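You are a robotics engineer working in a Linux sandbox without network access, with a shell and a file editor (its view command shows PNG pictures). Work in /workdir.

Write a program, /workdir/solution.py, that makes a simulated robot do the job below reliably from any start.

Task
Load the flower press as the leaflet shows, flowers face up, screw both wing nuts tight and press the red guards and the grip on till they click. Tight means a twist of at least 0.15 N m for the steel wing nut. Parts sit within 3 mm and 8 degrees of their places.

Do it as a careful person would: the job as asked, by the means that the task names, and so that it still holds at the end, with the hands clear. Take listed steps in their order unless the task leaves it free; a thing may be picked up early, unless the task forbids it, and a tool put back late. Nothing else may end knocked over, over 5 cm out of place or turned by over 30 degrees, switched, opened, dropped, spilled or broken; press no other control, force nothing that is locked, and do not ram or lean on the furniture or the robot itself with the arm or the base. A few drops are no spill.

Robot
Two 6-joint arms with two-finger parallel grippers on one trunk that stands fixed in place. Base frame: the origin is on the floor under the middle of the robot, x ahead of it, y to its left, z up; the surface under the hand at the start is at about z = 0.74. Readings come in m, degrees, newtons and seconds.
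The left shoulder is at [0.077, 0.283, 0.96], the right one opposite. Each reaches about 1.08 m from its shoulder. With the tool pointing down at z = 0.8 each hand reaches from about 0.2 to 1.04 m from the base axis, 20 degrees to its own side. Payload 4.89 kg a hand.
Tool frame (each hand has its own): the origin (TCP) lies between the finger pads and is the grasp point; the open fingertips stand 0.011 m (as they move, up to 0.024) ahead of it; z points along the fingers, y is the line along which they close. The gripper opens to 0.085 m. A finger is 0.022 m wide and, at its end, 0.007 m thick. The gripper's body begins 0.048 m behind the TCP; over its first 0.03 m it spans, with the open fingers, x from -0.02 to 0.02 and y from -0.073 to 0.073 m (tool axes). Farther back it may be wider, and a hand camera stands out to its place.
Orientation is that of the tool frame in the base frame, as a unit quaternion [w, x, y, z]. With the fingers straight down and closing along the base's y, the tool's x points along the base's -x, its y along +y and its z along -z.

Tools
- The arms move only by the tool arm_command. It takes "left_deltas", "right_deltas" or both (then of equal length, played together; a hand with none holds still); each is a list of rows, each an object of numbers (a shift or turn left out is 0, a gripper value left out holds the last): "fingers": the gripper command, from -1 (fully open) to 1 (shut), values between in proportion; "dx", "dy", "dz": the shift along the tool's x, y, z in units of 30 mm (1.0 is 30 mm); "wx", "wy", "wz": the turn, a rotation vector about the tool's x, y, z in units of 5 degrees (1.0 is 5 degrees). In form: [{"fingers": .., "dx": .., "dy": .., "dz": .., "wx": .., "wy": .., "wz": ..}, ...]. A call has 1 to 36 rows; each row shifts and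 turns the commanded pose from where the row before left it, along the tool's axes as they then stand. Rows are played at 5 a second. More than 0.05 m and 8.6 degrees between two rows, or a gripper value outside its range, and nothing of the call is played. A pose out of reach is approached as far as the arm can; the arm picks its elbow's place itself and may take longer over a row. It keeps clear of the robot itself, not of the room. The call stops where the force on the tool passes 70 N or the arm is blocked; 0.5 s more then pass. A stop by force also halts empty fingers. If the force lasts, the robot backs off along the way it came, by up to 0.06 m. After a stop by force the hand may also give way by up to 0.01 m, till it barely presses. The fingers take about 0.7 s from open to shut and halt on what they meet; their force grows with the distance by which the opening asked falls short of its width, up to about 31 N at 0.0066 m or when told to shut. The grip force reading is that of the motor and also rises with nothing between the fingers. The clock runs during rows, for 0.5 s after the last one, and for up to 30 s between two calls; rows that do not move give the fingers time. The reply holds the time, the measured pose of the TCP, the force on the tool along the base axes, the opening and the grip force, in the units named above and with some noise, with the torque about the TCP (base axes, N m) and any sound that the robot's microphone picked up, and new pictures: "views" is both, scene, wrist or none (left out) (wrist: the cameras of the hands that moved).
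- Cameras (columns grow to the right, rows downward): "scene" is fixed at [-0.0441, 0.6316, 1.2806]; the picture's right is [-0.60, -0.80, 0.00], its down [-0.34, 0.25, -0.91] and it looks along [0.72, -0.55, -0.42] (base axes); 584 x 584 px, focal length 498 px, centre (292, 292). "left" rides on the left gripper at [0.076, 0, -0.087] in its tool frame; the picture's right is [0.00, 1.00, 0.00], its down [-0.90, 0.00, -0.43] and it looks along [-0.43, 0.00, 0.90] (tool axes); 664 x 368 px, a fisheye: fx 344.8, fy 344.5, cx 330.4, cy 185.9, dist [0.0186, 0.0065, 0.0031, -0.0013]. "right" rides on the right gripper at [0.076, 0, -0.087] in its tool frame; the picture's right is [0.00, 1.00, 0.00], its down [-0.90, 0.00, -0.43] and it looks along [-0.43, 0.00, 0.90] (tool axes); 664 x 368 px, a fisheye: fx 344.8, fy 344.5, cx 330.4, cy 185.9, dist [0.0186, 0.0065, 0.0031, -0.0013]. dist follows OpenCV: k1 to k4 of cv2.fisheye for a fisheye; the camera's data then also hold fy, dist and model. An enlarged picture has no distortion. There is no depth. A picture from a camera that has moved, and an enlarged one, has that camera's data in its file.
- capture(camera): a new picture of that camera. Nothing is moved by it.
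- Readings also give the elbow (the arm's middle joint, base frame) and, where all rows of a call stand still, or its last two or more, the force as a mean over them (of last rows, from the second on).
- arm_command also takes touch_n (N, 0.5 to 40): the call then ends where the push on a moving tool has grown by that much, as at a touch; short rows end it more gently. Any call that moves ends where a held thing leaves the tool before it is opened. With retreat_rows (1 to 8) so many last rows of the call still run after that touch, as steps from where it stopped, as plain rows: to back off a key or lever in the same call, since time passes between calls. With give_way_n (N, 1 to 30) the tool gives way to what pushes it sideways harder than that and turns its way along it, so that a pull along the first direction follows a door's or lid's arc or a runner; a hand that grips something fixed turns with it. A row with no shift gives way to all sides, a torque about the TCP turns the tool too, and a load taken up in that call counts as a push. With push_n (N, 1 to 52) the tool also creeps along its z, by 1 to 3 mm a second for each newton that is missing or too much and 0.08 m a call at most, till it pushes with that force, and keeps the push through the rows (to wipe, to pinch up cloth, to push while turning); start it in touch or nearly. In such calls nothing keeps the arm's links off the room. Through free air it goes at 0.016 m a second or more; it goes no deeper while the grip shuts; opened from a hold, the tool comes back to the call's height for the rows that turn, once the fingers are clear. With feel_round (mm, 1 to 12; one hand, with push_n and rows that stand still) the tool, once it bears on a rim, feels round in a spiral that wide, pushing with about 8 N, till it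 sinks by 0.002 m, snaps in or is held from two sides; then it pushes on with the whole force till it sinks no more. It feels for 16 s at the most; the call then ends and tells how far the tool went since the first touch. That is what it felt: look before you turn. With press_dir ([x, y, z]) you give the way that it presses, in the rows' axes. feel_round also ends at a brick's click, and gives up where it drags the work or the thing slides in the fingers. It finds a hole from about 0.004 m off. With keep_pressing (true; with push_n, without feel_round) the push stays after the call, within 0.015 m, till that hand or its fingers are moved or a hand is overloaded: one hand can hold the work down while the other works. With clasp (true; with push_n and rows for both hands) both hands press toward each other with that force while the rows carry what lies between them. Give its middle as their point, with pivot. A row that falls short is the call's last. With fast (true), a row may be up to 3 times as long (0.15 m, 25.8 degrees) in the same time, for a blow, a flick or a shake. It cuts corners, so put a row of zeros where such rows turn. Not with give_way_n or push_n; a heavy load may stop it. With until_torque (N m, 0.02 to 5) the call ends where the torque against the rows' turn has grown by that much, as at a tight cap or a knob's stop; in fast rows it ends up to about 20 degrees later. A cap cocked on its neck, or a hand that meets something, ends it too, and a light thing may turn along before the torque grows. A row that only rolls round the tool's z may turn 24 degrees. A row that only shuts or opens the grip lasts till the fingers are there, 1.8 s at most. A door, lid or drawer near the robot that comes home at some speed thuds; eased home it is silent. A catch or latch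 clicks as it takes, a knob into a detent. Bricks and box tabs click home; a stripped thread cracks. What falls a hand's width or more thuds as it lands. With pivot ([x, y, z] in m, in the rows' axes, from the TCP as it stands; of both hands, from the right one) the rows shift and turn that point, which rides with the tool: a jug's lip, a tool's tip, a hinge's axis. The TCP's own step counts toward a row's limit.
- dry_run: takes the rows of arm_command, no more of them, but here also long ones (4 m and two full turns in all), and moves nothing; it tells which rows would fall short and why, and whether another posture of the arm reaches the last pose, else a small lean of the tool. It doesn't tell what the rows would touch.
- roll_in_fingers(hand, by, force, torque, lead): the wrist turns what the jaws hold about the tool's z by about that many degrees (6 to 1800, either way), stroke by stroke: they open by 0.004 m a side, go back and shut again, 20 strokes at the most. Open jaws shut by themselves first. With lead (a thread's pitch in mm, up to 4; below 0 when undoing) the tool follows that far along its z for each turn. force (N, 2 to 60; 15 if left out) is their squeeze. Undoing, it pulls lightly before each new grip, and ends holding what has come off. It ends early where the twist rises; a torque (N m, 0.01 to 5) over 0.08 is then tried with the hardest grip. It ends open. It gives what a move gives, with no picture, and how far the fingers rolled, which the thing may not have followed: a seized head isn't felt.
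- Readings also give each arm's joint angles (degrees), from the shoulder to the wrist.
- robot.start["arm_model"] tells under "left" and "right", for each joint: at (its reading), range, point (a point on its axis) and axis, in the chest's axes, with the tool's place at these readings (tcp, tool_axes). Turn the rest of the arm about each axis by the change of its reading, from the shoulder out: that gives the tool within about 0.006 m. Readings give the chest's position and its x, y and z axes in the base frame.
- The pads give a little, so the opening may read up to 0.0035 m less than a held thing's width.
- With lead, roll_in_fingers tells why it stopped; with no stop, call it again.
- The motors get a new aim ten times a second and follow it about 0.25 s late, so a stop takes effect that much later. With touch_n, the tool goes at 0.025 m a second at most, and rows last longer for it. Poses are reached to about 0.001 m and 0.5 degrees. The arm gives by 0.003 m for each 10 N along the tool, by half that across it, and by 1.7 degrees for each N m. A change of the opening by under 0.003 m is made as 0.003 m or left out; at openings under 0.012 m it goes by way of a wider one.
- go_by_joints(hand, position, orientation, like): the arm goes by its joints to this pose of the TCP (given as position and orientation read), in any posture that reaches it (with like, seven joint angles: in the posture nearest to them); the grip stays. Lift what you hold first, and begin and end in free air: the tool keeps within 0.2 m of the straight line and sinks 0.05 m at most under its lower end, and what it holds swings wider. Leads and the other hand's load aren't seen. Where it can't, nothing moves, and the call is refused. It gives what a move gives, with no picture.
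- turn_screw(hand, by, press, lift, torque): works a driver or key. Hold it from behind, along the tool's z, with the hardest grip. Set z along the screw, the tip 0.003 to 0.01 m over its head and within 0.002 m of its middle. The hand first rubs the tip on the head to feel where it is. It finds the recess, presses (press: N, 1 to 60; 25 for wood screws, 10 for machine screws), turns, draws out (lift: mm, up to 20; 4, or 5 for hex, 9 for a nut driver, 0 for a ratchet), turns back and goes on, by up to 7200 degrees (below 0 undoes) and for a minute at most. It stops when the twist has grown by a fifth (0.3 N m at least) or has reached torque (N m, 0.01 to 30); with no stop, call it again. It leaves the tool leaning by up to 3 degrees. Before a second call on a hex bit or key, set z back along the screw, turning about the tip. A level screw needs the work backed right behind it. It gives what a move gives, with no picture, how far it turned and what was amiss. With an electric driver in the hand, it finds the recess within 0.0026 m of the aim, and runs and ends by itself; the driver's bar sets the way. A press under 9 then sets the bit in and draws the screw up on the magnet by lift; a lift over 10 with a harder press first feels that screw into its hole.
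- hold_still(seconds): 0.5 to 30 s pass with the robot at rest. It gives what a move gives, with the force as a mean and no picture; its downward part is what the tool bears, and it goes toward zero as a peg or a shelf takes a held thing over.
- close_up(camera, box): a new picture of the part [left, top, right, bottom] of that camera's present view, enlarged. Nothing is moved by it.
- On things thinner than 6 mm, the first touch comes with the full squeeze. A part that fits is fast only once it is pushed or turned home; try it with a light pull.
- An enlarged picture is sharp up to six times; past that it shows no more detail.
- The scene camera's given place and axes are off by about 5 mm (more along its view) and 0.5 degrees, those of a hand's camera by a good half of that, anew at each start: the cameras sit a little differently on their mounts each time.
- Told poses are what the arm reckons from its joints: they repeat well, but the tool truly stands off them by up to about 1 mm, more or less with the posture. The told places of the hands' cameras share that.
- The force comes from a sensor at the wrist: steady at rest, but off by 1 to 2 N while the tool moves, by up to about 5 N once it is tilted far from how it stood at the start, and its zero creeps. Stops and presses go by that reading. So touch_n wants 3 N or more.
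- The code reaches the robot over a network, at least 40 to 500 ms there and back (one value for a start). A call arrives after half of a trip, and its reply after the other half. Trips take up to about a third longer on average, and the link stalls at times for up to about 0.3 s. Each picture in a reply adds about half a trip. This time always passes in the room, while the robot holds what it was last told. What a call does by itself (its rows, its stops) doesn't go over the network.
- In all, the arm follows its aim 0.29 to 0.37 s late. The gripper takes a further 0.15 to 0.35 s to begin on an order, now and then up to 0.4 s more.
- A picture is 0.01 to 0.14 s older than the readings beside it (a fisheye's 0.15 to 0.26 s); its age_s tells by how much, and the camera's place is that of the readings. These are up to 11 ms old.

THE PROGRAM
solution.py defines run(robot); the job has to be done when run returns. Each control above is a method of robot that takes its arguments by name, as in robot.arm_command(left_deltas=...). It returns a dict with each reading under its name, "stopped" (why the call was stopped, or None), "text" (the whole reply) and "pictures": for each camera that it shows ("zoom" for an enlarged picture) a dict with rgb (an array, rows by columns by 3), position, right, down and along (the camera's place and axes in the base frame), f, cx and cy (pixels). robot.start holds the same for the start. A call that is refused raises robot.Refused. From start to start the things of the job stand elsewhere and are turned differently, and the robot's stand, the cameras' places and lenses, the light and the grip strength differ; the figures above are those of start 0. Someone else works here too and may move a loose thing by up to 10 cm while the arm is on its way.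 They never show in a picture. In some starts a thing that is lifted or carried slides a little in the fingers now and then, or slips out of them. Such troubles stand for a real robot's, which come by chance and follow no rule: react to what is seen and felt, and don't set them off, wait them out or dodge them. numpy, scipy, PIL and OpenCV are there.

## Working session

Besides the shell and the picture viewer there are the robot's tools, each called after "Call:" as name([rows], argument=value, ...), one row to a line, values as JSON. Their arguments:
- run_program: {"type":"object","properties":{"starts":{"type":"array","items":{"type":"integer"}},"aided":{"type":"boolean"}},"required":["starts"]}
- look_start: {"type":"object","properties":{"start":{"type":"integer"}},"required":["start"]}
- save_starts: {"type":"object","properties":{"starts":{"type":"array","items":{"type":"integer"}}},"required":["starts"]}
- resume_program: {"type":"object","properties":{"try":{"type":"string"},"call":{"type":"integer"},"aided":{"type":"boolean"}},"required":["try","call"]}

Start 0 reads:
time: 0.0
left_position: [0.5432, 0.3458, 1.0853]
left_orientation: [0.0, 0.0, 1.0, 0.0]
left_contact_force: [0.0, 0.0, 0.0]
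left_moment: [0.0, 0.0, 0.0]
left_grip_width: 0.0851
left_grip_force: 0.0
left_joint angles: [-7.2, -2.4, 0.0, 100.8, 98.4, 90.0, -7.2]
left_elbow: [0.043, 0.411, 1.385]
right_position: [0.5403, -0.1503, 1.0342]
right_orientation: [0.0, 0.001, 1.0, 0.0]
right_contact_force: [0.0, 0.0, 0.0]
right_moment: [0.0, 0.0, 0.0]
right_grip_width: 0.0851
right_grip_force: 0.2
right_joint angles: [15.3, 7.7, 0.0, 97.9, 105.6, 90.0, 15.3]
right_elbow: [0.113, -0.3979, 1.3812]
chest position: [-0.0002, -0.0, 0.96]
chest axes: [[1.0, -0.0004, 0.0], [0.0004, 1.0, 0.0], [0.0, 0.0, 1.0]]
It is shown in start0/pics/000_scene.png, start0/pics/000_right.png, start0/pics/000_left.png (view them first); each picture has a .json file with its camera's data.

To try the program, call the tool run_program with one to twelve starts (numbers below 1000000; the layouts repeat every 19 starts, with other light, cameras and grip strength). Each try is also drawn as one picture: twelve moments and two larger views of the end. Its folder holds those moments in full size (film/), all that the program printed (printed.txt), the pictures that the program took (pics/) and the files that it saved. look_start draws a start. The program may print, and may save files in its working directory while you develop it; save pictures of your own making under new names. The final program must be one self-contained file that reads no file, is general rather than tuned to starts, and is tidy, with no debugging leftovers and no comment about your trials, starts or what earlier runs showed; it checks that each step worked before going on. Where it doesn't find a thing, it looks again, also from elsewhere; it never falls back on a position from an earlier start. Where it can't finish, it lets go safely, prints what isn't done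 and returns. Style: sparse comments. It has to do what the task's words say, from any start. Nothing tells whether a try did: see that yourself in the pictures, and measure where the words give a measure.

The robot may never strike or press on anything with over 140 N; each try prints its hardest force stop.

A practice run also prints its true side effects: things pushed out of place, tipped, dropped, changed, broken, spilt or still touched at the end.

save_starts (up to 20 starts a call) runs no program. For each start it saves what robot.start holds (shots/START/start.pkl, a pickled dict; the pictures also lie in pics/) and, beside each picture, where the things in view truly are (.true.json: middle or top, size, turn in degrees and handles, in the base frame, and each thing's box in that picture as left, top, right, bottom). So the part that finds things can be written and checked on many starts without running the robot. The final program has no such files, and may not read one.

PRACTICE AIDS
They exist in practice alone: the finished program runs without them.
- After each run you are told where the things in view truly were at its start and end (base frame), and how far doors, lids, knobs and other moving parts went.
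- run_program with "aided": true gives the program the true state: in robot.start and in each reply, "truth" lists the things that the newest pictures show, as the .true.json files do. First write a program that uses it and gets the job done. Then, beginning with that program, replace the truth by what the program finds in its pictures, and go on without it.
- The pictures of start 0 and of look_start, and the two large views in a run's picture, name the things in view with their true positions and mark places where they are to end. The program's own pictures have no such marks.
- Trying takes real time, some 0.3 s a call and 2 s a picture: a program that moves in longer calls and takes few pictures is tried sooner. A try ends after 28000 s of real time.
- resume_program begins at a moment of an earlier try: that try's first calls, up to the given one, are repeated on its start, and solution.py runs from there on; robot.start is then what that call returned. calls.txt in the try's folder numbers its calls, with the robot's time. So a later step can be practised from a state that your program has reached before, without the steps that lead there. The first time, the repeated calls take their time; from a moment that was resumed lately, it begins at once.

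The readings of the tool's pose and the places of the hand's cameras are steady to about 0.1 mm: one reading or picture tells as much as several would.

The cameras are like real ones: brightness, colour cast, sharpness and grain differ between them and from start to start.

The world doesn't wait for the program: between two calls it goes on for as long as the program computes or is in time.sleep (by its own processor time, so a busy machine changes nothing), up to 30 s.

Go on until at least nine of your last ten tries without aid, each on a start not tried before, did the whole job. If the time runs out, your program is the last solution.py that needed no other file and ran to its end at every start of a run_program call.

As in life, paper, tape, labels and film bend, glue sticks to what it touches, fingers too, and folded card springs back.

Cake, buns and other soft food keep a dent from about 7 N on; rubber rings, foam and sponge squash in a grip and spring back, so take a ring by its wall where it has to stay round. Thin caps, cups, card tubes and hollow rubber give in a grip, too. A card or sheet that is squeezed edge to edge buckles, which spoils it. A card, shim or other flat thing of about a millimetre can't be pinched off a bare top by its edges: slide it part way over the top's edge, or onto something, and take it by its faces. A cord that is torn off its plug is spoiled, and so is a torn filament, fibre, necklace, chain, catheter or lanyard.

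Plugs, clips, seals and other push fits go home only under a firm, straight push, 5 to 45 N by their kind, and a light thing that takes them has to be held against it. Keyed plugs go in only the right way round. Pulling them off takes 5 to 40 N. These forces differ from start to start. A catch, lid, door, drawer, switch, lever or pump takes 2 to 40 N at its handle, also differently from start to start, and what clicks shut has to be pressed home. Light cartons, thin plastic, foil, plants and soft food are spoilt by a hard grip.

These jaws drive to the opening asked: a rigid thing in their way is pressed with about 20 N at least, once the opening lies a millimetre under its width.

```bash
cd /workdir; ls -laR . | head -50; for f in start0/pics/*.json; do echo $f; cat $f; echo; done; nproc; free -g; python3 -V; pip list 2>/dev/null
```

```text
.:
total 16
drwxr-xr-x  4 agent agent 4096 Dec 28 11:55 .
drwxr-xr-x 22 root  root  4096 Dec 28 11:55 ..
drwxr-xr-x  2 agent agent 4096 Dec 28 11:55 pics
drwxr-xr-x  3 agent agent 4096 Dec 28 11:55 start0

./pics:
total 8
drwxr-xr-x 2 agent agent 4096 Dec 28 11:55 .
drwxr-xr-x 4 agent agent 4096 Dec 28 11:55 ..

./start0:
total 12
drwxr-xr-x 3 agent agent 4096 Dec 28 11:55 .
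drwxr-xr-x 4 agent agent 4096 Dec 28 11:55 ..
drwxr-xr-x 2 agent agent 4096 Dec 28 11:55 pics

./start0/pics:
total 1264
drwxr-xr-x 2 agent agent   4096 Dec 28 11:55 .
drwxr-xr-x 3 agent agent   4096 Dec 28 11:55 ..
-rw-r--r-- 1 agent agent    268 Jan  1  1970 000_left.json
-rw-r--r-- 1 agent agent 380005 Jan  1  1970 000_left.png
-rw-r--r-- 1 agent agent    269 Jan  1  1970 000_right.json
-rw-r--r-- 1 agent agent 359505 Jan  1  1970 000_right.png
-rw-r--r-- 1 agent agent    199 Jan  1  1970 000_scene.json
-rw-r--r-- 1 agent agent 530123 Jan  1  1970 000_scene.png
start0/pics/000_left.json
{"position": [0.4662, 0.3454, 1.1719], "right": [0.0015, 1.0, 0.0], "down": [0.9025, -0.0014, 0.4308], "along": [0.4308, -0.0007, -0.9025], "f": 344.8, "cx": 330.4, "cy": 185.9, "fy": 344.5, "dist": [0.0186, 0.0065, 0.0031, -0.0013], "model": "fisheye", "age_s": 0.21}
start0/pics/000_right.json
{"position": [0.4627, -0.1504, 1.1209], "right": [0.0029, 1.0, -0.0], "down": [0.9024, -0.0025, 0.431], "along": [0.431, -0.0012, -0.9024], "f": 344.8, "cx": 330.4, "cy": 185.9, "fy": 344.5, "dist": [0.0186, 0.0065, 0.0031, -0.0013], "model": "fisheye", "age_s": 0.227}
start0/pics/000_scene.json
{"position": [-0.0441, 0.6316, 1.2806], "right": [-0.6017, -0.7987, 0.0], "down": [-0.3364, 0.2534, -0.907], "along": [0.7244, -0.5457, -0.4212], "f": 498.2, "cx": 292.0, "cy": 292.0, "age_s": 0.117}
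2
               total        used        free      shared  buff/cache   available
Mem:               3           0           3           0           0           3
Swap:              0           0           0
Python 3.13.15
```

View /workdir/start0/pics/000_scene.png

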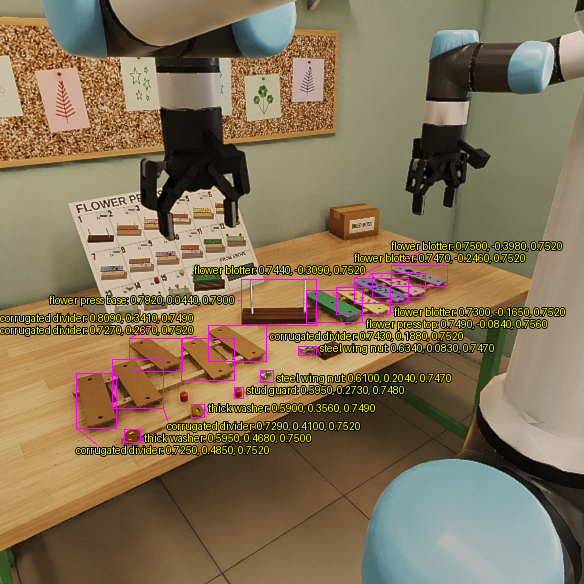

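View /workdir/start0/pics/000_right.png

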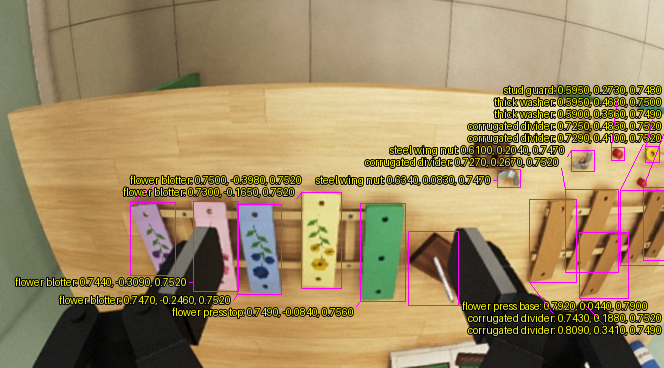

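View /workdir/start0/pics/000_left.png

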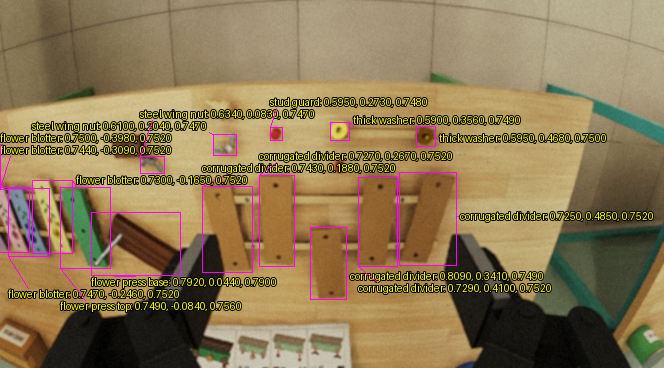

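Call:
save_starts(starts=[0,1,2,3,4,5,6,7,8,9,10,11,12,13,14,15,16,17,18])

```text
shots/0: start.pkl, pics/000_scene.true.json, pics/000_right.true.json, pics/000_left.true.json
shots/1: start.pkl, pics/000_scene.true.json, pics/000_right.true.json, pics/000_left.true.json
shots/2: start.pkl, pics/000_scene.true.json, pics/000_right.true.json, pics/000_left.true.json
shots/3: start.pkl, pics/000_scene.true.json, pics/000_right.true.json, pics/000_left.true.json
shots/4: start.pkl, pics/000_scene.true.json, pics/000_right.true.json, pics/000_left.true.json
shots/5: start.pkl, pics/000_scene.true.json, pics/000_right.true.json, pics/000_left.true.json
shots/6: start.pkl, pics/000_scene.true.json, pics/000_right.true.json, pics/000_left.true.json
shots/7: start.pkl, pics/000_scene.true.json, pics/000_right.true.json, pics/000_left.true.json
shots/8: start.pkl, pics/000_scene.true.json, pics/000_right.true.json, pics/000_left.true.json
shots/9: start.pkl, pics/000_scene.true.json, pics/000_right.true.json, pics/000_left.true.json
shots/10: start.pkl, pics/000_scene.true.json, pics/000_right.true.json, pics/000_left.true.json
shots/11: start.pkl, pics/000_scene.true.json, pics/000_right.true.json, pics/000_left.true.json
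shots/12: start.pkl, pics/000_scene.true.json, pics/000_right.true.json, pics/000_left.true.json
shots/13: start.pkl, pics/000_scene.true.json, pics/000_right.true.json, pics/000_left.true.json
shots/14: start.pkl, pics/000_scene.true.json, pics/000_right.true.json, pics/000_left.true.json
shots/15: start.pkl, pics/000_scene.true.json, pics/000_right.true.json, pics/000_left.true.json
shots/16: start.pkl, pics/000_scene.true.json, pics/000_right.true.json, pics/000_left.true.json
shots/17: start.pkl, pics/000_scene.true.json, pics/000_right.true.json, pics/000_left.true.json
shots/18: start.pkl, pics/000_scene.true.json, pics/000_right.true.json, pics/000_left.true.json
```

Call:
look_start(start=1)

```text
time: 0.0
left_position: [0.6258, 0.2494, 1.049]
left_orientation: [0.0, 0.001, 1.0, 0.0]
left_contact_force: [0.0, 0.0, 0.0]
left_moment: [0.0, 0.0, 0.0]
left_grip_width: 0.0853
left_grip_force: 0.1
left_joint angles: [3.6, 12.6, 0.0, 89.8, 102.4, 90.0, 3.6]
left_elbow: [0.1521, 0.407, 1.3751]
right_position: [0.534, -0.1701, 1.11]
right_orientation: [0.001, 0.001, 1.0, 0.0]
right_contact_force: [0.0, 0.0, 0.0]
right_moment: [0.0, 0.0, 0.0]
right_grip_width: 0.0853
right_grip_force: 0.1
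right_joint angles: [13.4, 3.8, 0.0, 90.9, 94.8, 90.0, 13.5]
right_elbow: [0.0861, -0.4069, 1.384]
chest position: [-0.0001, -0.0, 0.9601]
chest axes: [[1.0, -0.0004, 0.0], [0.0004, 1.0, 0.0], [0.0, 0.0, 1.0]]
pictures: runs/002_start1/pics/000_scene.png, runs/002_start1/pics/000_right.png, runs/002_start1/pics/000_left.png
```

```bash
cd /workdir; ls shots/0 shots/0/pics; python3 -c "
import json
d=json.load(open('shots/0/pics/000_scene.true.json'))
print(type(d))
for x in (d if isinstance(d,list) else d.items()): print(x)
import pickle
s=pickle.load(open('shots/0/start.pkl','rb'))
for k,v in s.items():
    if k!='pictures': print(k, v)
for k,v in s['pictures'].items(): print(k,{a:(b if a!='rgb' else b.shape) for a,b in v.items()})
"
```

```text
shots/0:
pics
start.pkl

shots/0/pics:
000_left.json
000_left.png
000_left.true.json
000_right.json
000_right.png
000_right.true.json
000_scene.json
000_scene.png
000_scene.true.json
<class 'dict'>
('time_s', 0.0)
('things', [{'name': 'flower press base', 'centre': [0.792, 0.044, 0.79], 'size': [0.17, 0.056, 0.1], 'yaw': -125.0, 'tilt': 0, 'foot_top_z': [0.74, 0.84], 'box': [241, 279, 316, 325]}, {'name': 'corrugated divider', 'centre': [0.743, 0.188, 0.752], 'size': [0.15, 0.045, 0.004], 'yaw': 4.0, 'tilt': 0, 'foot_top_z': [0.75, 0.754], 'box': [208, 325, 266, 361]}, {'name': 'flower blotter', 'centre': [0.744, -0.309, 0.752], 'size': [0.15, 0.045, 0.004], 'yaw': -2.0, 'tilt': 0, 'foot_top_z': [0.75, 0.754], 'box': [372, 273, 425, 297]}, {'name': 'corrugated divider', 'centre': [0.727, 0.267, 0.752], 'size': [0.15, 0.045, 0.004], 'yaw': -2.0, 'tilt': 0, 'foot_top_z': [0.75, 0.754], 'box': [181, 338, 234, 380]}, {'name': 'flower blotter', 'centre': [0.73, -0.165, 0.752], 'size': [0.15, 0.045, 0.004], 'yaw': -3.0, 'tilt': 0, 'foot_top_z':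 [0.75, 0.754], 'box': [336, 287, 390, 314]}, {'name': 'corrugated divider', 'centre': [0.809, 0.341, 0.749], 'size': [0.15, 0.045, 0.004], 'yaw': 4.0, 'tilt': 5, 'foot_top_z': [0.74, 0.758], 'box': [129, 338, 182, 371]}, {'name': 'flower blotter', 'centre': [0.747, -0.246, 0.752], 'size': [0.15, 0.045, 0.004], 'yaw': 0.0, 'tilt': 0, 'foot_top_z': [0.75, 0.754], 'box': [354, 278, 408, 303]}, {'name': 'corrugated divider', 'centre': [0.729, 0.41, 0.752], 'size': [0.15, 0.045, 0.004], 'yaw': -2.0, 'tilt': 0, 'foot_top_z': [0.75, 0.754], 'box': [112, 359, 163, 408]}, {'name': 'flower blotter', 'centre': [0.75, -0.398, 0.752], 'size': [0.15, 0.045, 0.004], 'yaw': 7.0, 'tilt': 0, 'foot_top_z': [0.75, 0.754], 'box': [391, 265, 447, 286]}, {'name': 'corrugated divider', 'centre': [0.725, 0.485, 0.752], 'size': [0.15, 0.045, 0.004], 'yaw': -9.0, 'tilt': 0, 'foot_top_z': [0.75, 0.754], 'box': [76, 373, 116, 428]}, {'name': 'flower press top', 'centre': [0.749, -0.084, 0.756], 'size': [0.156, 0.048, 0.012], 'yaw': 1.0, 'tilt': 0, 'foot_top_z': [0.75, 0.762], 'box': [306, 290, 362, 322]}, {'name': 'thick washer', 'centre': [0.59, 0.356, 0.749], 'size': [0.023, 0.023, 0.005], 'yaw': -89.0, 'tilt': 38, 'foot_top_z': [0.737, 0.761], 'box': [191, 404, 204, 417]}, {'name': 'thick washer', 'centre': [0.595, 0.468, 0.75], 'size': [0.023, 0.023, 0.005], 'yaw': -93.0, 'tilt': 0, 'foot_top_z': [0.748, 0.753], 'box': [124, 429, 140, 442]}, {'name': 'steel wing nut', 'centre': [0.61, 0.204, 0.747], 'size': [0.038, 0.014, 0.018], 'yaw': -54.0, 'tilt': 90, 'foot_top_z': [0.74, 0.754], 'box': [260, 370, 273, 382]}, {'name': 'steel wing nut', 'centre': [0.634, 0.083, 0.747], 'size': [0.038, 0.014, 0.018], 'yaw': 71.0, 'tilt': 90, 'foot_top_z': [0.74, 0.754], 'box': [298, 346, 316, 355]}, {'name':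 'stud guard', 'centre': [0.595, 0.273, 0.748], 'size': [0.014, 0.014, 0.016], 'yaw': 56.0, 'tilt': 0, 'foot_top_z': [0.74, 0.756], 'box': [234, 387, 243, 398]}])
stopped None
text time: 0.0
left_position: [0.5432, 0.3458, 1.0853]
left_orientation: [0.0, 0.0, 1.0, 0.0]
left_contact_force: [0.0, 0.0, 0.0]
left_moment: [0.0, 0.0, 0.0]
left_grip_width: 0.0851
left_grip_force: 0.0
left_joint angles: [-7.2, -2.4, 0.0, 100.8, 98.4, 90.0, -7.2]
left_elbow: [0.043, 0.411, 1.385]
right_position: [0.5403, -0.1503, 1.0342]
right_orientation: [0.0, 0.001, 1.0, 0.0]
right_contact_force: [0.0, 0.0, 0.0]
right_moment: [0.0, 0.0, 0.0]
right_grip_width: 0.0851
right_grip_force: 0.2
right_joint angles: [15.3, 7.7, 0.0, 97.9, 105.6, 90.0, 15.3]
right_elbow: [0.113, -0.3979, 1.3812]
chest position: [-0.0002, -0.0, 0.96]
chest axes: [[1.0, -0.0004, 0.0], [0.0004, 1.0, 0.0], [0.0, 0.0, 1.0]]
time 0.0
left_position [0.5432, 0.3458, 1.0853]
left_orientation [0.0, 0.0, 1.0, 0.0]
left_contact_force [0.0, 0.0, 0.0]
left_moment [0.0, 0.0, 0.0]
left_grip_width 0.0851
left_grip_force 0.0
left_joint angles [-7.2, -2.4, 0.0, 100.8, 98.4, 90.0, -7.2]
left_elbow [0.043, 0.411, 1.385]
right_position [0.5403, -0.1503, 1.0342]
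right_orientation [0.0, 0.001, 1.0, 0.0]
right_contact_force [0.0, 0.0, 0.0]
right_moment [0.0, 0.0, 0.0]
right_grip_width 0.0851
right_grip_force 0.2
right_joint angles [15.3, 7.7, 0.0, 97.9, 105.6, 90.0, 15.3]
right_elbow [0.113, -0.3979, 1.3812]
chest position [-0.0002, -0.0, 0.96]
chest axes [[1.0, -0.0004, 0.0], [0.0004, 1.0, 0.0], [0.0, 0.0, 1.0]]
arm_model {'left': {'at': [-7.21, -2.39, 0.0, 100.77, 98.36, 90.0, -7.2], 'range': [[-170.0, 170.0], [-95.0, 112.0], [0.0, 0.0], [2.0, 164.0], [-66.0, 273.0], [-170.0, 170.0], [-175.0, 175.0]], 'point': [[0.06, 0.42, 0.0], [0.0773, 0.2831, 0.0], [0.0773, 0.2831, 0.0], [0.0433, 0.4108, 0.4246], [0.428, 0.4595, 0.3675], [0.444, 0.3335, 0.3675], [0.5431, 0.3461, 0.2674]], 'axis': [[0.0, 0.0, -1.0], [-0.1256, 0.9921, 0.0], [0.0, 0.0, 0.0], [-0.1256, 0.9921, 0.0], [0.1256, -0.9921, 0.0], [0.9921, 0.1256, -0.0005], [0.0005, 0.0, 1.0]], 'slides': [False, False, False, False, False, False, False], 'tcp': [0.5431, 0.3461, 0.1254], 'tool_axes': [[-1.0, -0.0003, 0.0005], [-0.0003, 1.0, 0.0], [-0.0005, 0.0, -1.0]]}, 'right': {'at': [15.26, 7.67, 0.0, 97.89, 105.56, 89.99, 15.32], 'range': [[-170.0, 170.0], [-95.0, 112.0], [0.0, 0.0], [2.0, 164.0], [-66.0, 273.0], [-170.0, 170.0], [-175.0, 175.0]], 'point': [[0.06, -0.42, 0.0], [0.0237, -0.2869, 0.0], [0.0237, -0.2869, 0.0], [0.1129, -0.3983, 0.4212], [0.4772, -0.299, 0.316], [0.4438, -0.1764, 0.316], [0.5403, -0.1501, 0.216]], 'axis': [[0.0, 0.0, 1.0], [-0.2631, 0.9648, 0.0], [0.0, 0.0, 0.0], [-0.2631, 0.9648, 0.0], [0.2631, -0.9648, 0.0], [-0.9648, -0.2631, 0.0001], [-0.0002, 0.0002, -1.0]], 'slides': [False, False, False, False, False, False, False], 'tcp': [0.5402, -0.1501, 0.074], 'tool_axes': [[-1.0, 0.0011, 0.0002], [0.0011, 1.0, 0.0002], [-0.0002, 0.0002, -1.0]]}}
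scene {'position': array([-0.0441,  0.6316,  1.2806]), 'right': array([-0.6017, -0.7987,  0.    ]), 'down': array([-0.3364,  0.2534, -0.907 ]), 'along': array([ 0.7244, -0.5457, -0.4212]), 'f': 498.2, 'cx': 292.0, 'cy': 292.0, 'age_s': 0.117, 'rgb': (584, 584, 3)}
right {'position': array([ 0.4627, -0.1504,  1.1209]), 'right': array([ 0.0029,  1.    , -0.    ]), 'down': array([ 0.9024, -0.0025,  0.431 ]), 'along': array([ 0.431 , -0.0012, -0.9024]), 'f': 344.8, 'cx': 330.4, 'cy': 185.9, 'fy': 344.5, 'dist': array([ 0.0186,  0.0065,  0.0031, -0.0013]), 'model': 'fisheye', 'age_s': 0.227, 'rgb': (368, 664, 3)}
left {'position': array([0.4662, 0.3454, 1.1719]), 'right': array([0.0015, 1.    , 0.    ]), 'down': array([ 0.9025, -0.0014,  0.4308]), 'along': array([ 4.308e-01, -7.000e-04, -9.025e-01]), 'f': 344.8, 'cx': 330.4, 'cy': 185.9, 'fy': 344.5, 'dist': array([ 0.0186,  0.0065,  0.0031, -0.0013]), 'model': 'fisheye', 'age_s': 0.21, 'rgb': (368, 664, 3)}
```

View /workdir/runs/002_start1/pics/000_scene.png

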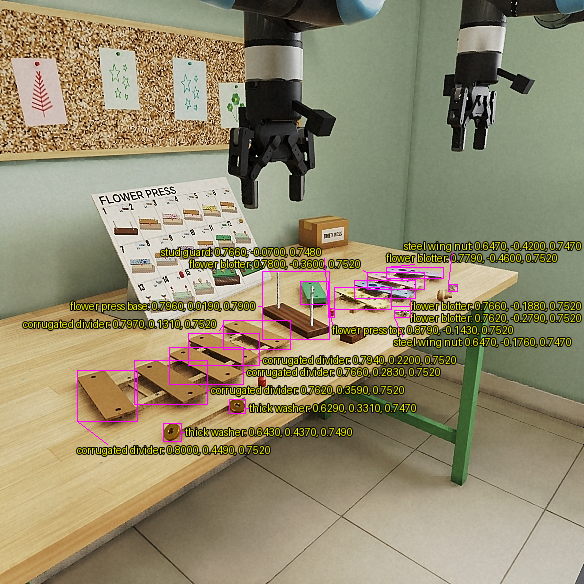

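```bash
cd /workdir; cat > tt.py <<'E'
import json,sys
for s in range(19):
    seen={}
    for c in ['scene','left','right']:
        d=json.load(open(f'shots/{s}/pics/000_{c}.true.json'))
        for t in d['things']:
            seen[(t['name'],tuple(t['centre']))]=t
    print('--- start',s)
    for k in sorted(seen,key=lambda k:(k[0],k[1][1])):
        t=seen[k]
        ex={a:b for a,b in t.items() if a not in('name','centre','size','yaw','tilt','foot_top_z','box')}
        print(' ',t['name'][:22].ljust(22),t['centre'],t['size'] if s==0 or t['name'] not in ('corrugated divider','flower blotter') else '',t['yaw'],t['tilt'],t['foot_top_z'],ex or '')
E
python3 tt.py | head -150
```

```text
--- start 0
  corrugated divider     [0.743, 0.188, 0.752] [0.15, 0.045, 0.004] 4.0 0 [0.75, 0.754] 
  corrugated divider     [0.727, 0.267, 0.752] [0.15, 0.045, 0.004] -2.0 0 [0.75, 0.754] 
  corrugated divider     [0.809, 0.341, 0.749] [0.15, 0.045, 0.004] 4.0 5 [0.74, 0.758] 
  corrugated divider     [0.729, 0.41, 0.752] [0.15, 0.045, 0.004] -2.0 0 [0.75, 0.754] 
  corrugated divider     [0.725, 0.485, 0.752] [0.15, 0.045, 0.004] -9.0 0 [0.75, 0.754] 
  flower blotter         [0.75, -0.398, 0.752] [0.15, 0.045, 0.004] 7.0 0 [0.75, 0.754] 
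  flower blotter         [0.744, -0.309, 0.752] [0.15, 0.045, 0.004] -2.0 0 [0.75, 0.754] 
  flower blotter         [0.747, -0.246, 0.752] [0.15, 0.045, 0.004] 0.0 0 [0.75, 0.754] 
  flower blotter         [0.73, -0.165, 0.752] [0.15, 0.045, 0.004] -3.0 0 [0.75, 0.754] 
  flower press base      [0.792, 0.044, 0.79] [0.17, 0.056, 0.1] -125.0 0 [0.74, 0.84] 
  flower press top       [0.749, -0.084, 0.756] [0.156, 0.048, 0.012] 1.0 0 [0.75, 0.762] 
  steel wing nut         [0.634, 0.083, 0.747] [0.038, 0.014, 0.018] 71.0 90 [0.74, 0.754] 
  steel wing nut         [0.61, 0.204, 0.747] [0.038, 0.014, 0.018] -54.0 90 [0.74, 0.754] 
  stud guard             [0.595, 0.273, 0.748] [0.014, 0.014, 0.016] 56.0 0 [0.74, 0.756] 
  thick washer           [0.59, 0.356, 0.749] [0.023, 0.023, 0.005] -89.0 38 [0.737, 0.761] 
  thick washer           [0.595, 0.468, 0.75] [0.023, 0.023, 0.005] -93.0 0 [0.748, 0.753] 
--- start 1
  corrugated divider     [0.797, 0.131, 0.752]  -2.0 0 [0.75, 0.754] 
  corrugated divider     [0.794, 0.22, 0.752]  0.0 0 [0.75, 0.754] 
  corrugated divider     [0.766, 0.283, 0.752]  0.0 0 [0.75, 0.754] 
  corrugated divider     [0.762, 0.359, 0.752]  -3.0 0 [0.75, 0.754] 
  corrugated divider     [0.8, 0.449, 0.752]  -11.0 0 [0.75, 0.754] 
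  flower blotter         [0.779, -0.46, 0.752]  21.0 0 [0.75, 0.754] 
  flower blotter         [0.78, -0.36, 0.752]  -3.0 0 [0.75, 0.754] 
  flower blotter         [0.762, -0.279, 0.752]  2.0 0 [0.75, 0.754] 
  flower blotter         [0.766, -0.188, 0.752]  -13.0 0 [0.75, 0.754] 
  flower press base      [0.796, 0.019, 0.79] [0.17, 0.056, 0.1] -13.0 0 [0.74, 0.84] 
  flower press top       [0.879, -0.143, 0.752] [0.156, 0.048, 0.012] -42.0 5 [0.74, 0.764] 
  steel wing nut         [0.647, -0.42, 0.747] [0.038, 0.014, 0.018] -74.0 90 [0.74, 0.754] 
  steel wing nut         [0.647, -0.176, 0.747] [0.038, 0.014, 0.018] 57.0 90 [0.74, 0.754] 
  stud guard             [0.766, -0.07, 0.748] [0.014, 0.014, 0.016] -129.0 0 [0.74, 0.756] 
  thick washer           [0.629, 0.331, 0.747] [0.023, 0.023, 0.005] -90.0 22 [0.74, 0.753] 
  thick washer           [0.643, 0.437, 0.749] [0.023, 0.023, 0.005] -85.0 37 [0.74, 0.758] 
--- start 2
  corrugated divider     [0.904, 0.151, 0.749]  -2.0 16 [0.74, 0.758] 
  corrugated divider     [0.809, 0.271, 0.752]  2.0 0 [0.75, 0.754] 
  corrugated divider     [0.83, 0.336, 0.752]  0.0 0 [0.75, 0.754] 
  corrugated divider     [0.84, 0.411, 0.752]  4.0 0 [0.75, 0.754] 
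  corrugated divider     [0.85, 0.514, 0.751]  -10.0 15 [0.74, 0.762] 
  flower blotter         [0.901, -0.422, 0.749]  -11.0 6 [0.74, 0.759] 
  flower blotter         [0.814, -0.31, 0.752]  -2.0 0 [0.75, 0.754] 
  flower blotter         [0.937, -0.244, 0.748]  1.0 4 [0.74, 0.755] 
  flower blotter         [0.818, -0.158, 0.752]  -2.0 0 [0.75, 0.754] 
  flower press base      [0.86, 0.047, 0.79] [0.17, 0.056, 0.1] -159.0 0 [0.74, 0.84] 
  flower press top       [0.808, -0.07, 0.756] [0.156, 0.048, 0.012] 7.0 0 [0.75, 0.762] 
  steel wing nut         [0.705, -0.371, 0.747] [0.038, 0.014, 0.018] -67.0 90 [0.74, 0.754] 
  steel wing nut         [0.693, -0.268, 0.747] [0.038, 0.014, 0.018] 29.0 90 [0.74, 0.754] 
  stud guard             [0.7, 0.519, 0.748] [0.014, 0.014, 0.016] -145.0 0 [0.74, 0.756] 
  thick washer           [0.675, 0.281, 0.742] [0.023, 0.023, 0.005] -98.0 0 [0.74, 0.745] 
  thick washer           [0.679, 0.439, 0.747] [0.023, 0.023, 0.005] -90.0 22 [0.74, 0.753] 
--- start 3
  corrugated divider     [0.694, 0.183, 0.752]  6.0 0 [0.75, 0.754] 
  corrugated divider     [0.68, 0.262, 0.752]  1.0 0 [0.75, 0.754] 
  corrugated divider     [0.752, 0.338, 0.749]  4.0 6 [0.74, 0.759] 
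  corrugated divider     [0.68, 0.41, 0.752]  -1.0 0 [0.75, 0.754] 
  corrugated divider     [0.676, 0.533, 0.748]  7.0 15 [0.74, 0.755] 
  flower blotter         [0.684, -0.406, 0.752]  15.0 0 [0.75, 0.754] 
  flower blotter         [0.673, -0.314, 0.752]  1.0 0 [0.75, 0.754] 
  flower blotter         [0.698, -0.23, 0.752]  4.0 0 [0.75, 0.754] 
  flower blotter         [0.704, -0.162, 0.752]  1.0 0 [0.75, 0.754] 
  flower press base      [0.682, 0.045, 0.79] [0.17, 0.056, 0.1] 84.0 0 [0.74, 0.84] 
  flower press top       [0.804, 0.042, 0.746] [0.156, 0.048, 0.012] 94.0 0 [0.74, 0.752] 
  steel wing nut         [0.559, -0.168, 0.747] [0.038, 0.014, 0.018] -34.0 90 [0.74, 0.754] 
  steel wing nut         [0.61, 0.019, 0.747] [0.038, 0.014, 0.018] -62.0 90 [0.74, 0.754] 
  stud guard             [0.576, 0.277, 0.748] [0.014, 0.014, 0.016] -76.0 0 [0.74, 0.756] 
  thick washer           [0.544, 0.401, 0.75] [0.023, 0.023, 0.005] -92.0 0 [0.748, 0.753] 
  thick washer           [0.51, 0.483, 0.742] [0.023, 0.023, 0.005] -92.0 0 [0.74, 0.745] 
--- start 4
  corrugated divider     [0.85, 0.082, 0.752]  6.0 0 [0.75, 0.754] 
  corrugated divider     [0.844, 0.153, 0.752]  -1.0 0 [0.75, 0.754] 
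  corrugated divider     [0.841, 0.239, 0.752]  -1.0 0 [0.75, 0.754] 
  corrugated divider     [0.83, 0.31, 0.752]  -1.0 0 [0.75, 0.754] 
  corrugated divider     [0.921, 0.424, 0.748]  -3.0 15 [0.74, 0.756] 
  flower blotter         [0.819, -0.485, 0.752]  0.0 0 [0.75, 0.754] 
  flower blotter         [0.845, -0.412, 0.752]  -4.0 0 [0.75, 0.754] 
  flower blotter         [0.822, -0.338, 0.752]  2.0 0 [0.75, 0.754] 
  flower blotter         [0.842, -0.267, 0.752]  1.0 0 [0.75, 0.754] 
  flower press base      [0.84, -0.022, 0.79] [0.17, 0.056, 0.1] 22.0 0 [0.74, 0.84] 
  flower press top       [0.805, -0.194, 0.756] [0.156, 0.048, 0.012] -6.0 0 [0.75, 0.762] 
  steel wing nut         [0.713, -0.377, 0.747] [0.038, 0.014, 0.018] 80.0 90 [0.74, 0.754] 
  steel wing nut         [0.753, -0.12, 0.747] [0.038, 0.014, 0.018] -142.0 90 [0.74, 0.754] 
  stud guard             [0.845, -0.132, 0.748] [0.014, 0.014, 0.016] 58.0 0 [0.74, 0.756] 
  thick washer           [0.676, 0.311, 0.742] [0.023, 0.023, 0.005] -89.0 0 [0.74, 0.745] 
  thick washer           [0.661, 0.366, 0.742] [0.023, 0.023, 0.005] -90.0 0 [0.74, 0.745] 
--- start 5
  corrugated divider     [0.847, 0.138, 0.752]  6.0 0 [0.75, 0.754] 
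  corrugated divider     [0.817, 0.214, 0.752]  -3.0 0 [0.75, 0.754] 
  corrugated divider     [0.81, 0.291, 0.752]  -1.0 0 [0.75, 0.754] 
  corrugated divider     [0.849, 0.362, 0.752]  -4.0 0 [0.75, 0.754] 
  corrugated divider     [0.904, 0.463, 0.749]  4.0 6 [0.74, 0.759] 
  flower blotter         [0.824, -0.469, 0.75]  8.0 14 [0.74, 0.76] 
  flower blotter         [0.816, -0.359, 0.752]  0.0 0 [0.75, 0.754] 
  flower blotter         [0.806, -0.284, 0.752]  -3.0 0 [0.75, 0.754] 
  flower blotter         [0.83, -0.212, 0.752]  -1.0 0 [0.75, 0.754] 
  flower press base      [0.858, -0.018, 0.79] [0.17, 0.056, 0.1] -24.0 0 [0.74, 0.84] 
  flower press top       [0.852, -0.145, 0.756] [0.156, 0.048, 0.012] 1.0 0 [0.75, 0.762] 
  steel wing nut         [0.697, -0.43, 0.747] [0.038, 0.014, 0.018] -113.0 90 [0.74, 0.754] 
  steel wing nut         [0.693, -0.147, 0.747] [0.038, 0.014, 0.018] 111.0 90 [0.74, 0.754] 
  stud guard             [0.804, 0.078, 0.748] [0.014, 0.014, 0.016] -140.0 0 [0.74, 0.756] 
  thick washer           [0.678, 0.322, 0.747] [0.023, 0.023, 0.005] -88.0 21 [0.74, 0.753] 
  thick washer           [0.693, 0.414, 0.75] [0.023, 0.023, 0.005] -87.0 0 [0.748, 0.753] 
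--- start 6
  corrugated divider     [0.922, 0.114, 0.742]  -8.0 0 [0.74, 0.744] 
  corrugated divider     [0.83, 0.257, 0.752]  -10.0 0 [0.75, 0.754] 
  corrugated divider     [0.847, 0.343, 0.752]  -3.0 0 [0.75, 0.754] 
  corrugated divider     [0.854, 0.412, 0.752]  -3.0 0 [0.75, 0.754] 
  corrugated divider     [0.839, 0.529, 0.749]  -20.0 5 [0.74, 0.758] 
  flower blotter         [0.81, -0.421, 0.749]  2.0 17 [0.74, 0.758] 
  flower blotter         [0.842, -0.316, 0.752]  -1.0 0 [0.75, 0.754] 
  flower blotter         [0.836, -0.244, 0.752]  1.0 0 [0.75, 0.754] 
  flower blotter         [0.84, -0.164, 0.752]  -6.0 0 [0.75, 0.754] 
  flower press base      [0.764, 0.006, 0.79] [0.17, 0.056, 0.1] 76.0 0 [0.74, 0.84] 
  flower press top       [0.999, -0.023, 0.746] [0.156, 0.048, 0.012] 130.0 0 [0.74, 0.752] 
  steel wing nut         [0.701, -0.275, 0.747] [0.038, 0.014, 0.018] 64.0 90 [0.74, 0.754] 
  steel wing nut         [0.687, -0.179, 0.747] [0.038, 0.014, 0.018] 96.0 90 [0.74, 0.754] 
  stud guard             [0.68, 0.106, 0.748] [0.014, 0.014, 0.016] 23.0 0 [0.74, 0.756] 
  thick washer           [0.721, 0.307, 0.742] [0.023, 0.023, 0.005] -81.0 0 [0.74, 0.745] 
  thick washer           [0.695, 0.45, 0.75] [0.023, 0.023, 0.005] -90.0 0 [0.748, 0.753] 
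--- start 7
  corrugated divider     [0.89, 0.15, 0.748]  21.0 15 [0.74, 0.756] 
  corrugated divider     [0.827, 0.258, 0.752]  -7.0 0 [0.75, 0.754] 
  corrugated divider     [0.846, 0.343, 0.752]  0.0 0 [0.75, 0.754] 
  corrugated divider     [0.805, 0.411, 0.752]  -3.0 0 [0.75, 0.754] 
  corrugated divider     [0.828, 0.524, 0.749]  24.0 5 [0.74, 0.758] 
  flower blotter         [0.885, -0.427, 0.748]  -9.0 17 [0.74, 0.757] 
  flower blotter         [0.83, -0.31, 0.752]  -3.0 0 [0.75, 0.754] 
  flower blotter         [0.83, -0.236, 0.752]  1.0 0 [0.75, 0.754] 
  flower blotter         [0.84, -0.163, 0.752]  2.0 0 [0.75, 0.754] 
  flower press base      [0.862, 0.042, 0.79] [0.17, 0.056, 0.1] 3.0 0 [0.74, 0.84] 
  flower press top       [0.825, -0.05, 0.754] [0.156, 0.048, 0.012] 10.0 12 [0.74, 0.767] 
  steel wing nut         [0.702, -0.375, 0.747] [0.038, 0.014, 0.018] -119.0 90 [0.74, 0.754] 
  steel wing nut         [0.716, -0.22, 0.747] [0.038, 0.014, 0.018] -148.0 90 [0.74, 0.754] 
  stud guard             [0.746, 0.11, 0.748] [0.014, 0.014, 0.016] -54.0 0 [0.74, 0.756] 
  thick washer           [0.704, 0.312, 0.742] [0.023, 0.023, 0.005] -85.0 0 [0.74, 0.745] 
  thick washer           [0.659, 0.488, 0.742] [0.023, 0.023, 0.005] -87.0 0 [0.74, 0.745] 
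--- start 8
  corrugated divider     [0.742, 0.123, 0.752]  2.0 0 [0.75, 0.754] 
  corrugated divider     [0.717, 0.218, 0.752]  4.0 0 [0.75, 0.754] 
  corrugated divider     [0.72, 0.291, 0.752]  2.0 0 [0.75, 0.754] 
  corrugated divider     [0.718, 0.358, 0.752]  2.0 0 [0.75, 0.754] 
  corrugated divider     [0.733, 0.454, 0.752]  9.0 0 [0.75, 0.754] 
  flower blotter         [0.824, -0.474, 0.742]  19.0 0 [0.74, 0.744] 
  flower blotter         [0.755, -0.357, 0.752]  -4.0 0 [0.75, 0.754] 
  flower blotter         [0.73, -0.277, 0.752]  0.0 0 [0.75, 0.754] 
  flower blotter         [0.73, -0.21, 0.752]  1.0 0 [0.75, 0.754] 
  flower press base      [0.733, 0.004, 0.79] [0.17, 0.056, 0.1] -38.0 0 [0.74, 0.84] 
  flower press top       [0.717, -0.158, 0.756] [0.156, 0.048, 0.012] -3.0 0 [0.75, 0.762] 
  steel wing nut         [0.579, -0.121, 0.747] [0.038, 0.014, 0.018] -15.0 90 [0.74, 0.754] 
  steel wing nut         [0.615, -0.069, 0.747] [0.038, 0.014, 0.018] -127.0 90 [0.74, 0.754] 
```

```bash
cd /workdir; cat > solution.py <<'E'
import numpy as np
def run(robot):
    s=robot.start
    print(s.keys())
    r=robot.close_up(camera='scene',box=[60,170,280,320])
    print(r['text'])
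    print({k:v for k,v in r['pictures']['zoom'].items() if k!='rgb'}, r['pictures']['zoom']['rgb'].shape)
    r=robot.close_up(camera='left',box=[100,100,300,300])
    print(r['text'])
    print({k:v for k,v in r['pictures']['zoom'].items() if k!='rgb'}, r['pictures']['zoom']['rgb'].shape)
    r=robot.close_up(camera='scene',box=[100,330,340,460])
    r=robot.close_up(camera='scene',box=[220,250,460,380])
    print([a for a in dir(robot) if not a.startswith('_')])
E
```

```text
(no output)
```

Call:
run_program(starts=[1], aided=true)

```text
start 1: the program ran to its end; ended at 0 s after 4 calls; force stops 0; side effects: none; picture: runs/003_start1/film.png
truly, at the start (base frame, m): flower press base middle [0.796, 0.019, 0.79], turned -13.0 degrees; corrugated divider middle [0.797, 0.131, 0.752], turned -2.0 degrees; flower blotter middle [0.78, -0.36, 0.752], turned -3.0 degrees; corrugated divider middle [0.794, 0.22, 0.752], turned 0.0 degrees; flower blotter middle [0.766, -0.188, 0.752], turned -13.0 degrees; corrugated divider middle [0.766, 0.283, 0.752], turned 0.0 degrees; flower blotter middle [0.762, -0.279, 0.752], turned 2.0 degrees; corrugated divider middle [0.762, 0.359, 0.752], turned -3.0 degrees; flower blotter middle [0.779, -0.46, 0.752], turned 21.0 degrees; corrugated divider middle [0.8, 0.449, 0.752], turned -11.0 degrees; flower press top middle [0.879, -0.143, 0.752], turned -42.0 degrees; thick washer middle [0.629, 0.331, 0.747], turned -90.0 degrees; thick washer middle [0.643, 0.437, 0.749], turned -85.0 degrees; steel wing nut middle [0.647, -0.176, 0.747], turned 57.0 degrees; steel wing nut middle [0.647, -0.42, 0.747], turned -74.0 degrees; stud guard middle [0.766, -0.07, 0.748], turned -129.0 degrees
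truly, at the end (base frame, m): flower press base middle [0.796, 0.019, 0.79], turned -13.0 degrees; corrugated divider middle [0.797, 0.131, 0.752], turned -2.0 degrees; flower blotter middle [0.78, -0.36, 0.752], turned -3.0 degrees; corrugated divider middle [0.794, 0.22, 0.752], turned 0.0 degrees; flower blotter middle [0.766, -0.188, 0.752], turned -13.0 degrees; corrugated divider middle [0.766, 0.283, 0.752], turned 0.0 degrees; flower blotter middle [0.762, -0.279, 0.752], turned 2.0 degrees; corrugated divider middle [0.762, 0.359, 0.752], turned -3.0 degrees; flower blotter middle [0.779, -0.46, 0.752], turned 21.0 degrees; corrugated divider middle [0.8, 0.449, 0.752], turned -11.0 degrees; flower press top middle [0.879, -0.143, 0.752], turned -42.0 degrees; thick washer middle [0.629, 0.331, 0.747], turned -90.0 degrees; thick washer middle [0.643, 0.437, 0.749], turned -85.0 degrees; steel wing nut middle [0.647, -0.176, 0.747], turned 57.0 degrees; steel wing nut middle [0.647, -0.42, 0.747], turned -74.0 degrees; stud guard middle [0.766, -0.07, 0.748], turned -129.0 degrees
dict_keys(['stopped', 'text', 'time', 'left_position', 'left_orientation', 'left_contact_force', 'left_moment', 'left_grip_width', 'left_grip_force', 'left_joint angles', 'left_elbow', 'right_position', 'right_orientation', 'right_contact_force', 'right_moment', 'right_grip_width', 'right_grip_force', 'right_joint angles', 'right_elbow', 'chest position', 'chest axes', 'truth', 'pictures', 'arm_model'])
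2.65 times; it has an f, cx and cy of its own
{'position': array([0.12  , 0.7659, 1.1505]), 'right': array([-0.7369, -0.676 ,  0.    ]), 'down': array([-0.2142,  0.2335, -0.9485]), 'along': array([ 0.6412, -0.6989, -0.3169]), 'f': 1349.3, 'cx': 615.9, 'cy': 416.8, 'age_s': 0.035} (584, 584, 3)
2.66 times; it has an f, cx and cy of its own
{'position': array([0.5488, 0.2495, 1.1351]), 'right': array([ 2.0e-04,  1.0e+00, -1.2e-03]), 'down': array([9.026e-01, 3.000e-04, 4.304e-01]), 'along': array([ 0.4304, -0.0013, -0.9026]), 'f': 916.9, 'cx': 745.0, 'cy': 283.7, 'age_s': 0.215} (664, 664, 3)
['Refused', 'start']
```

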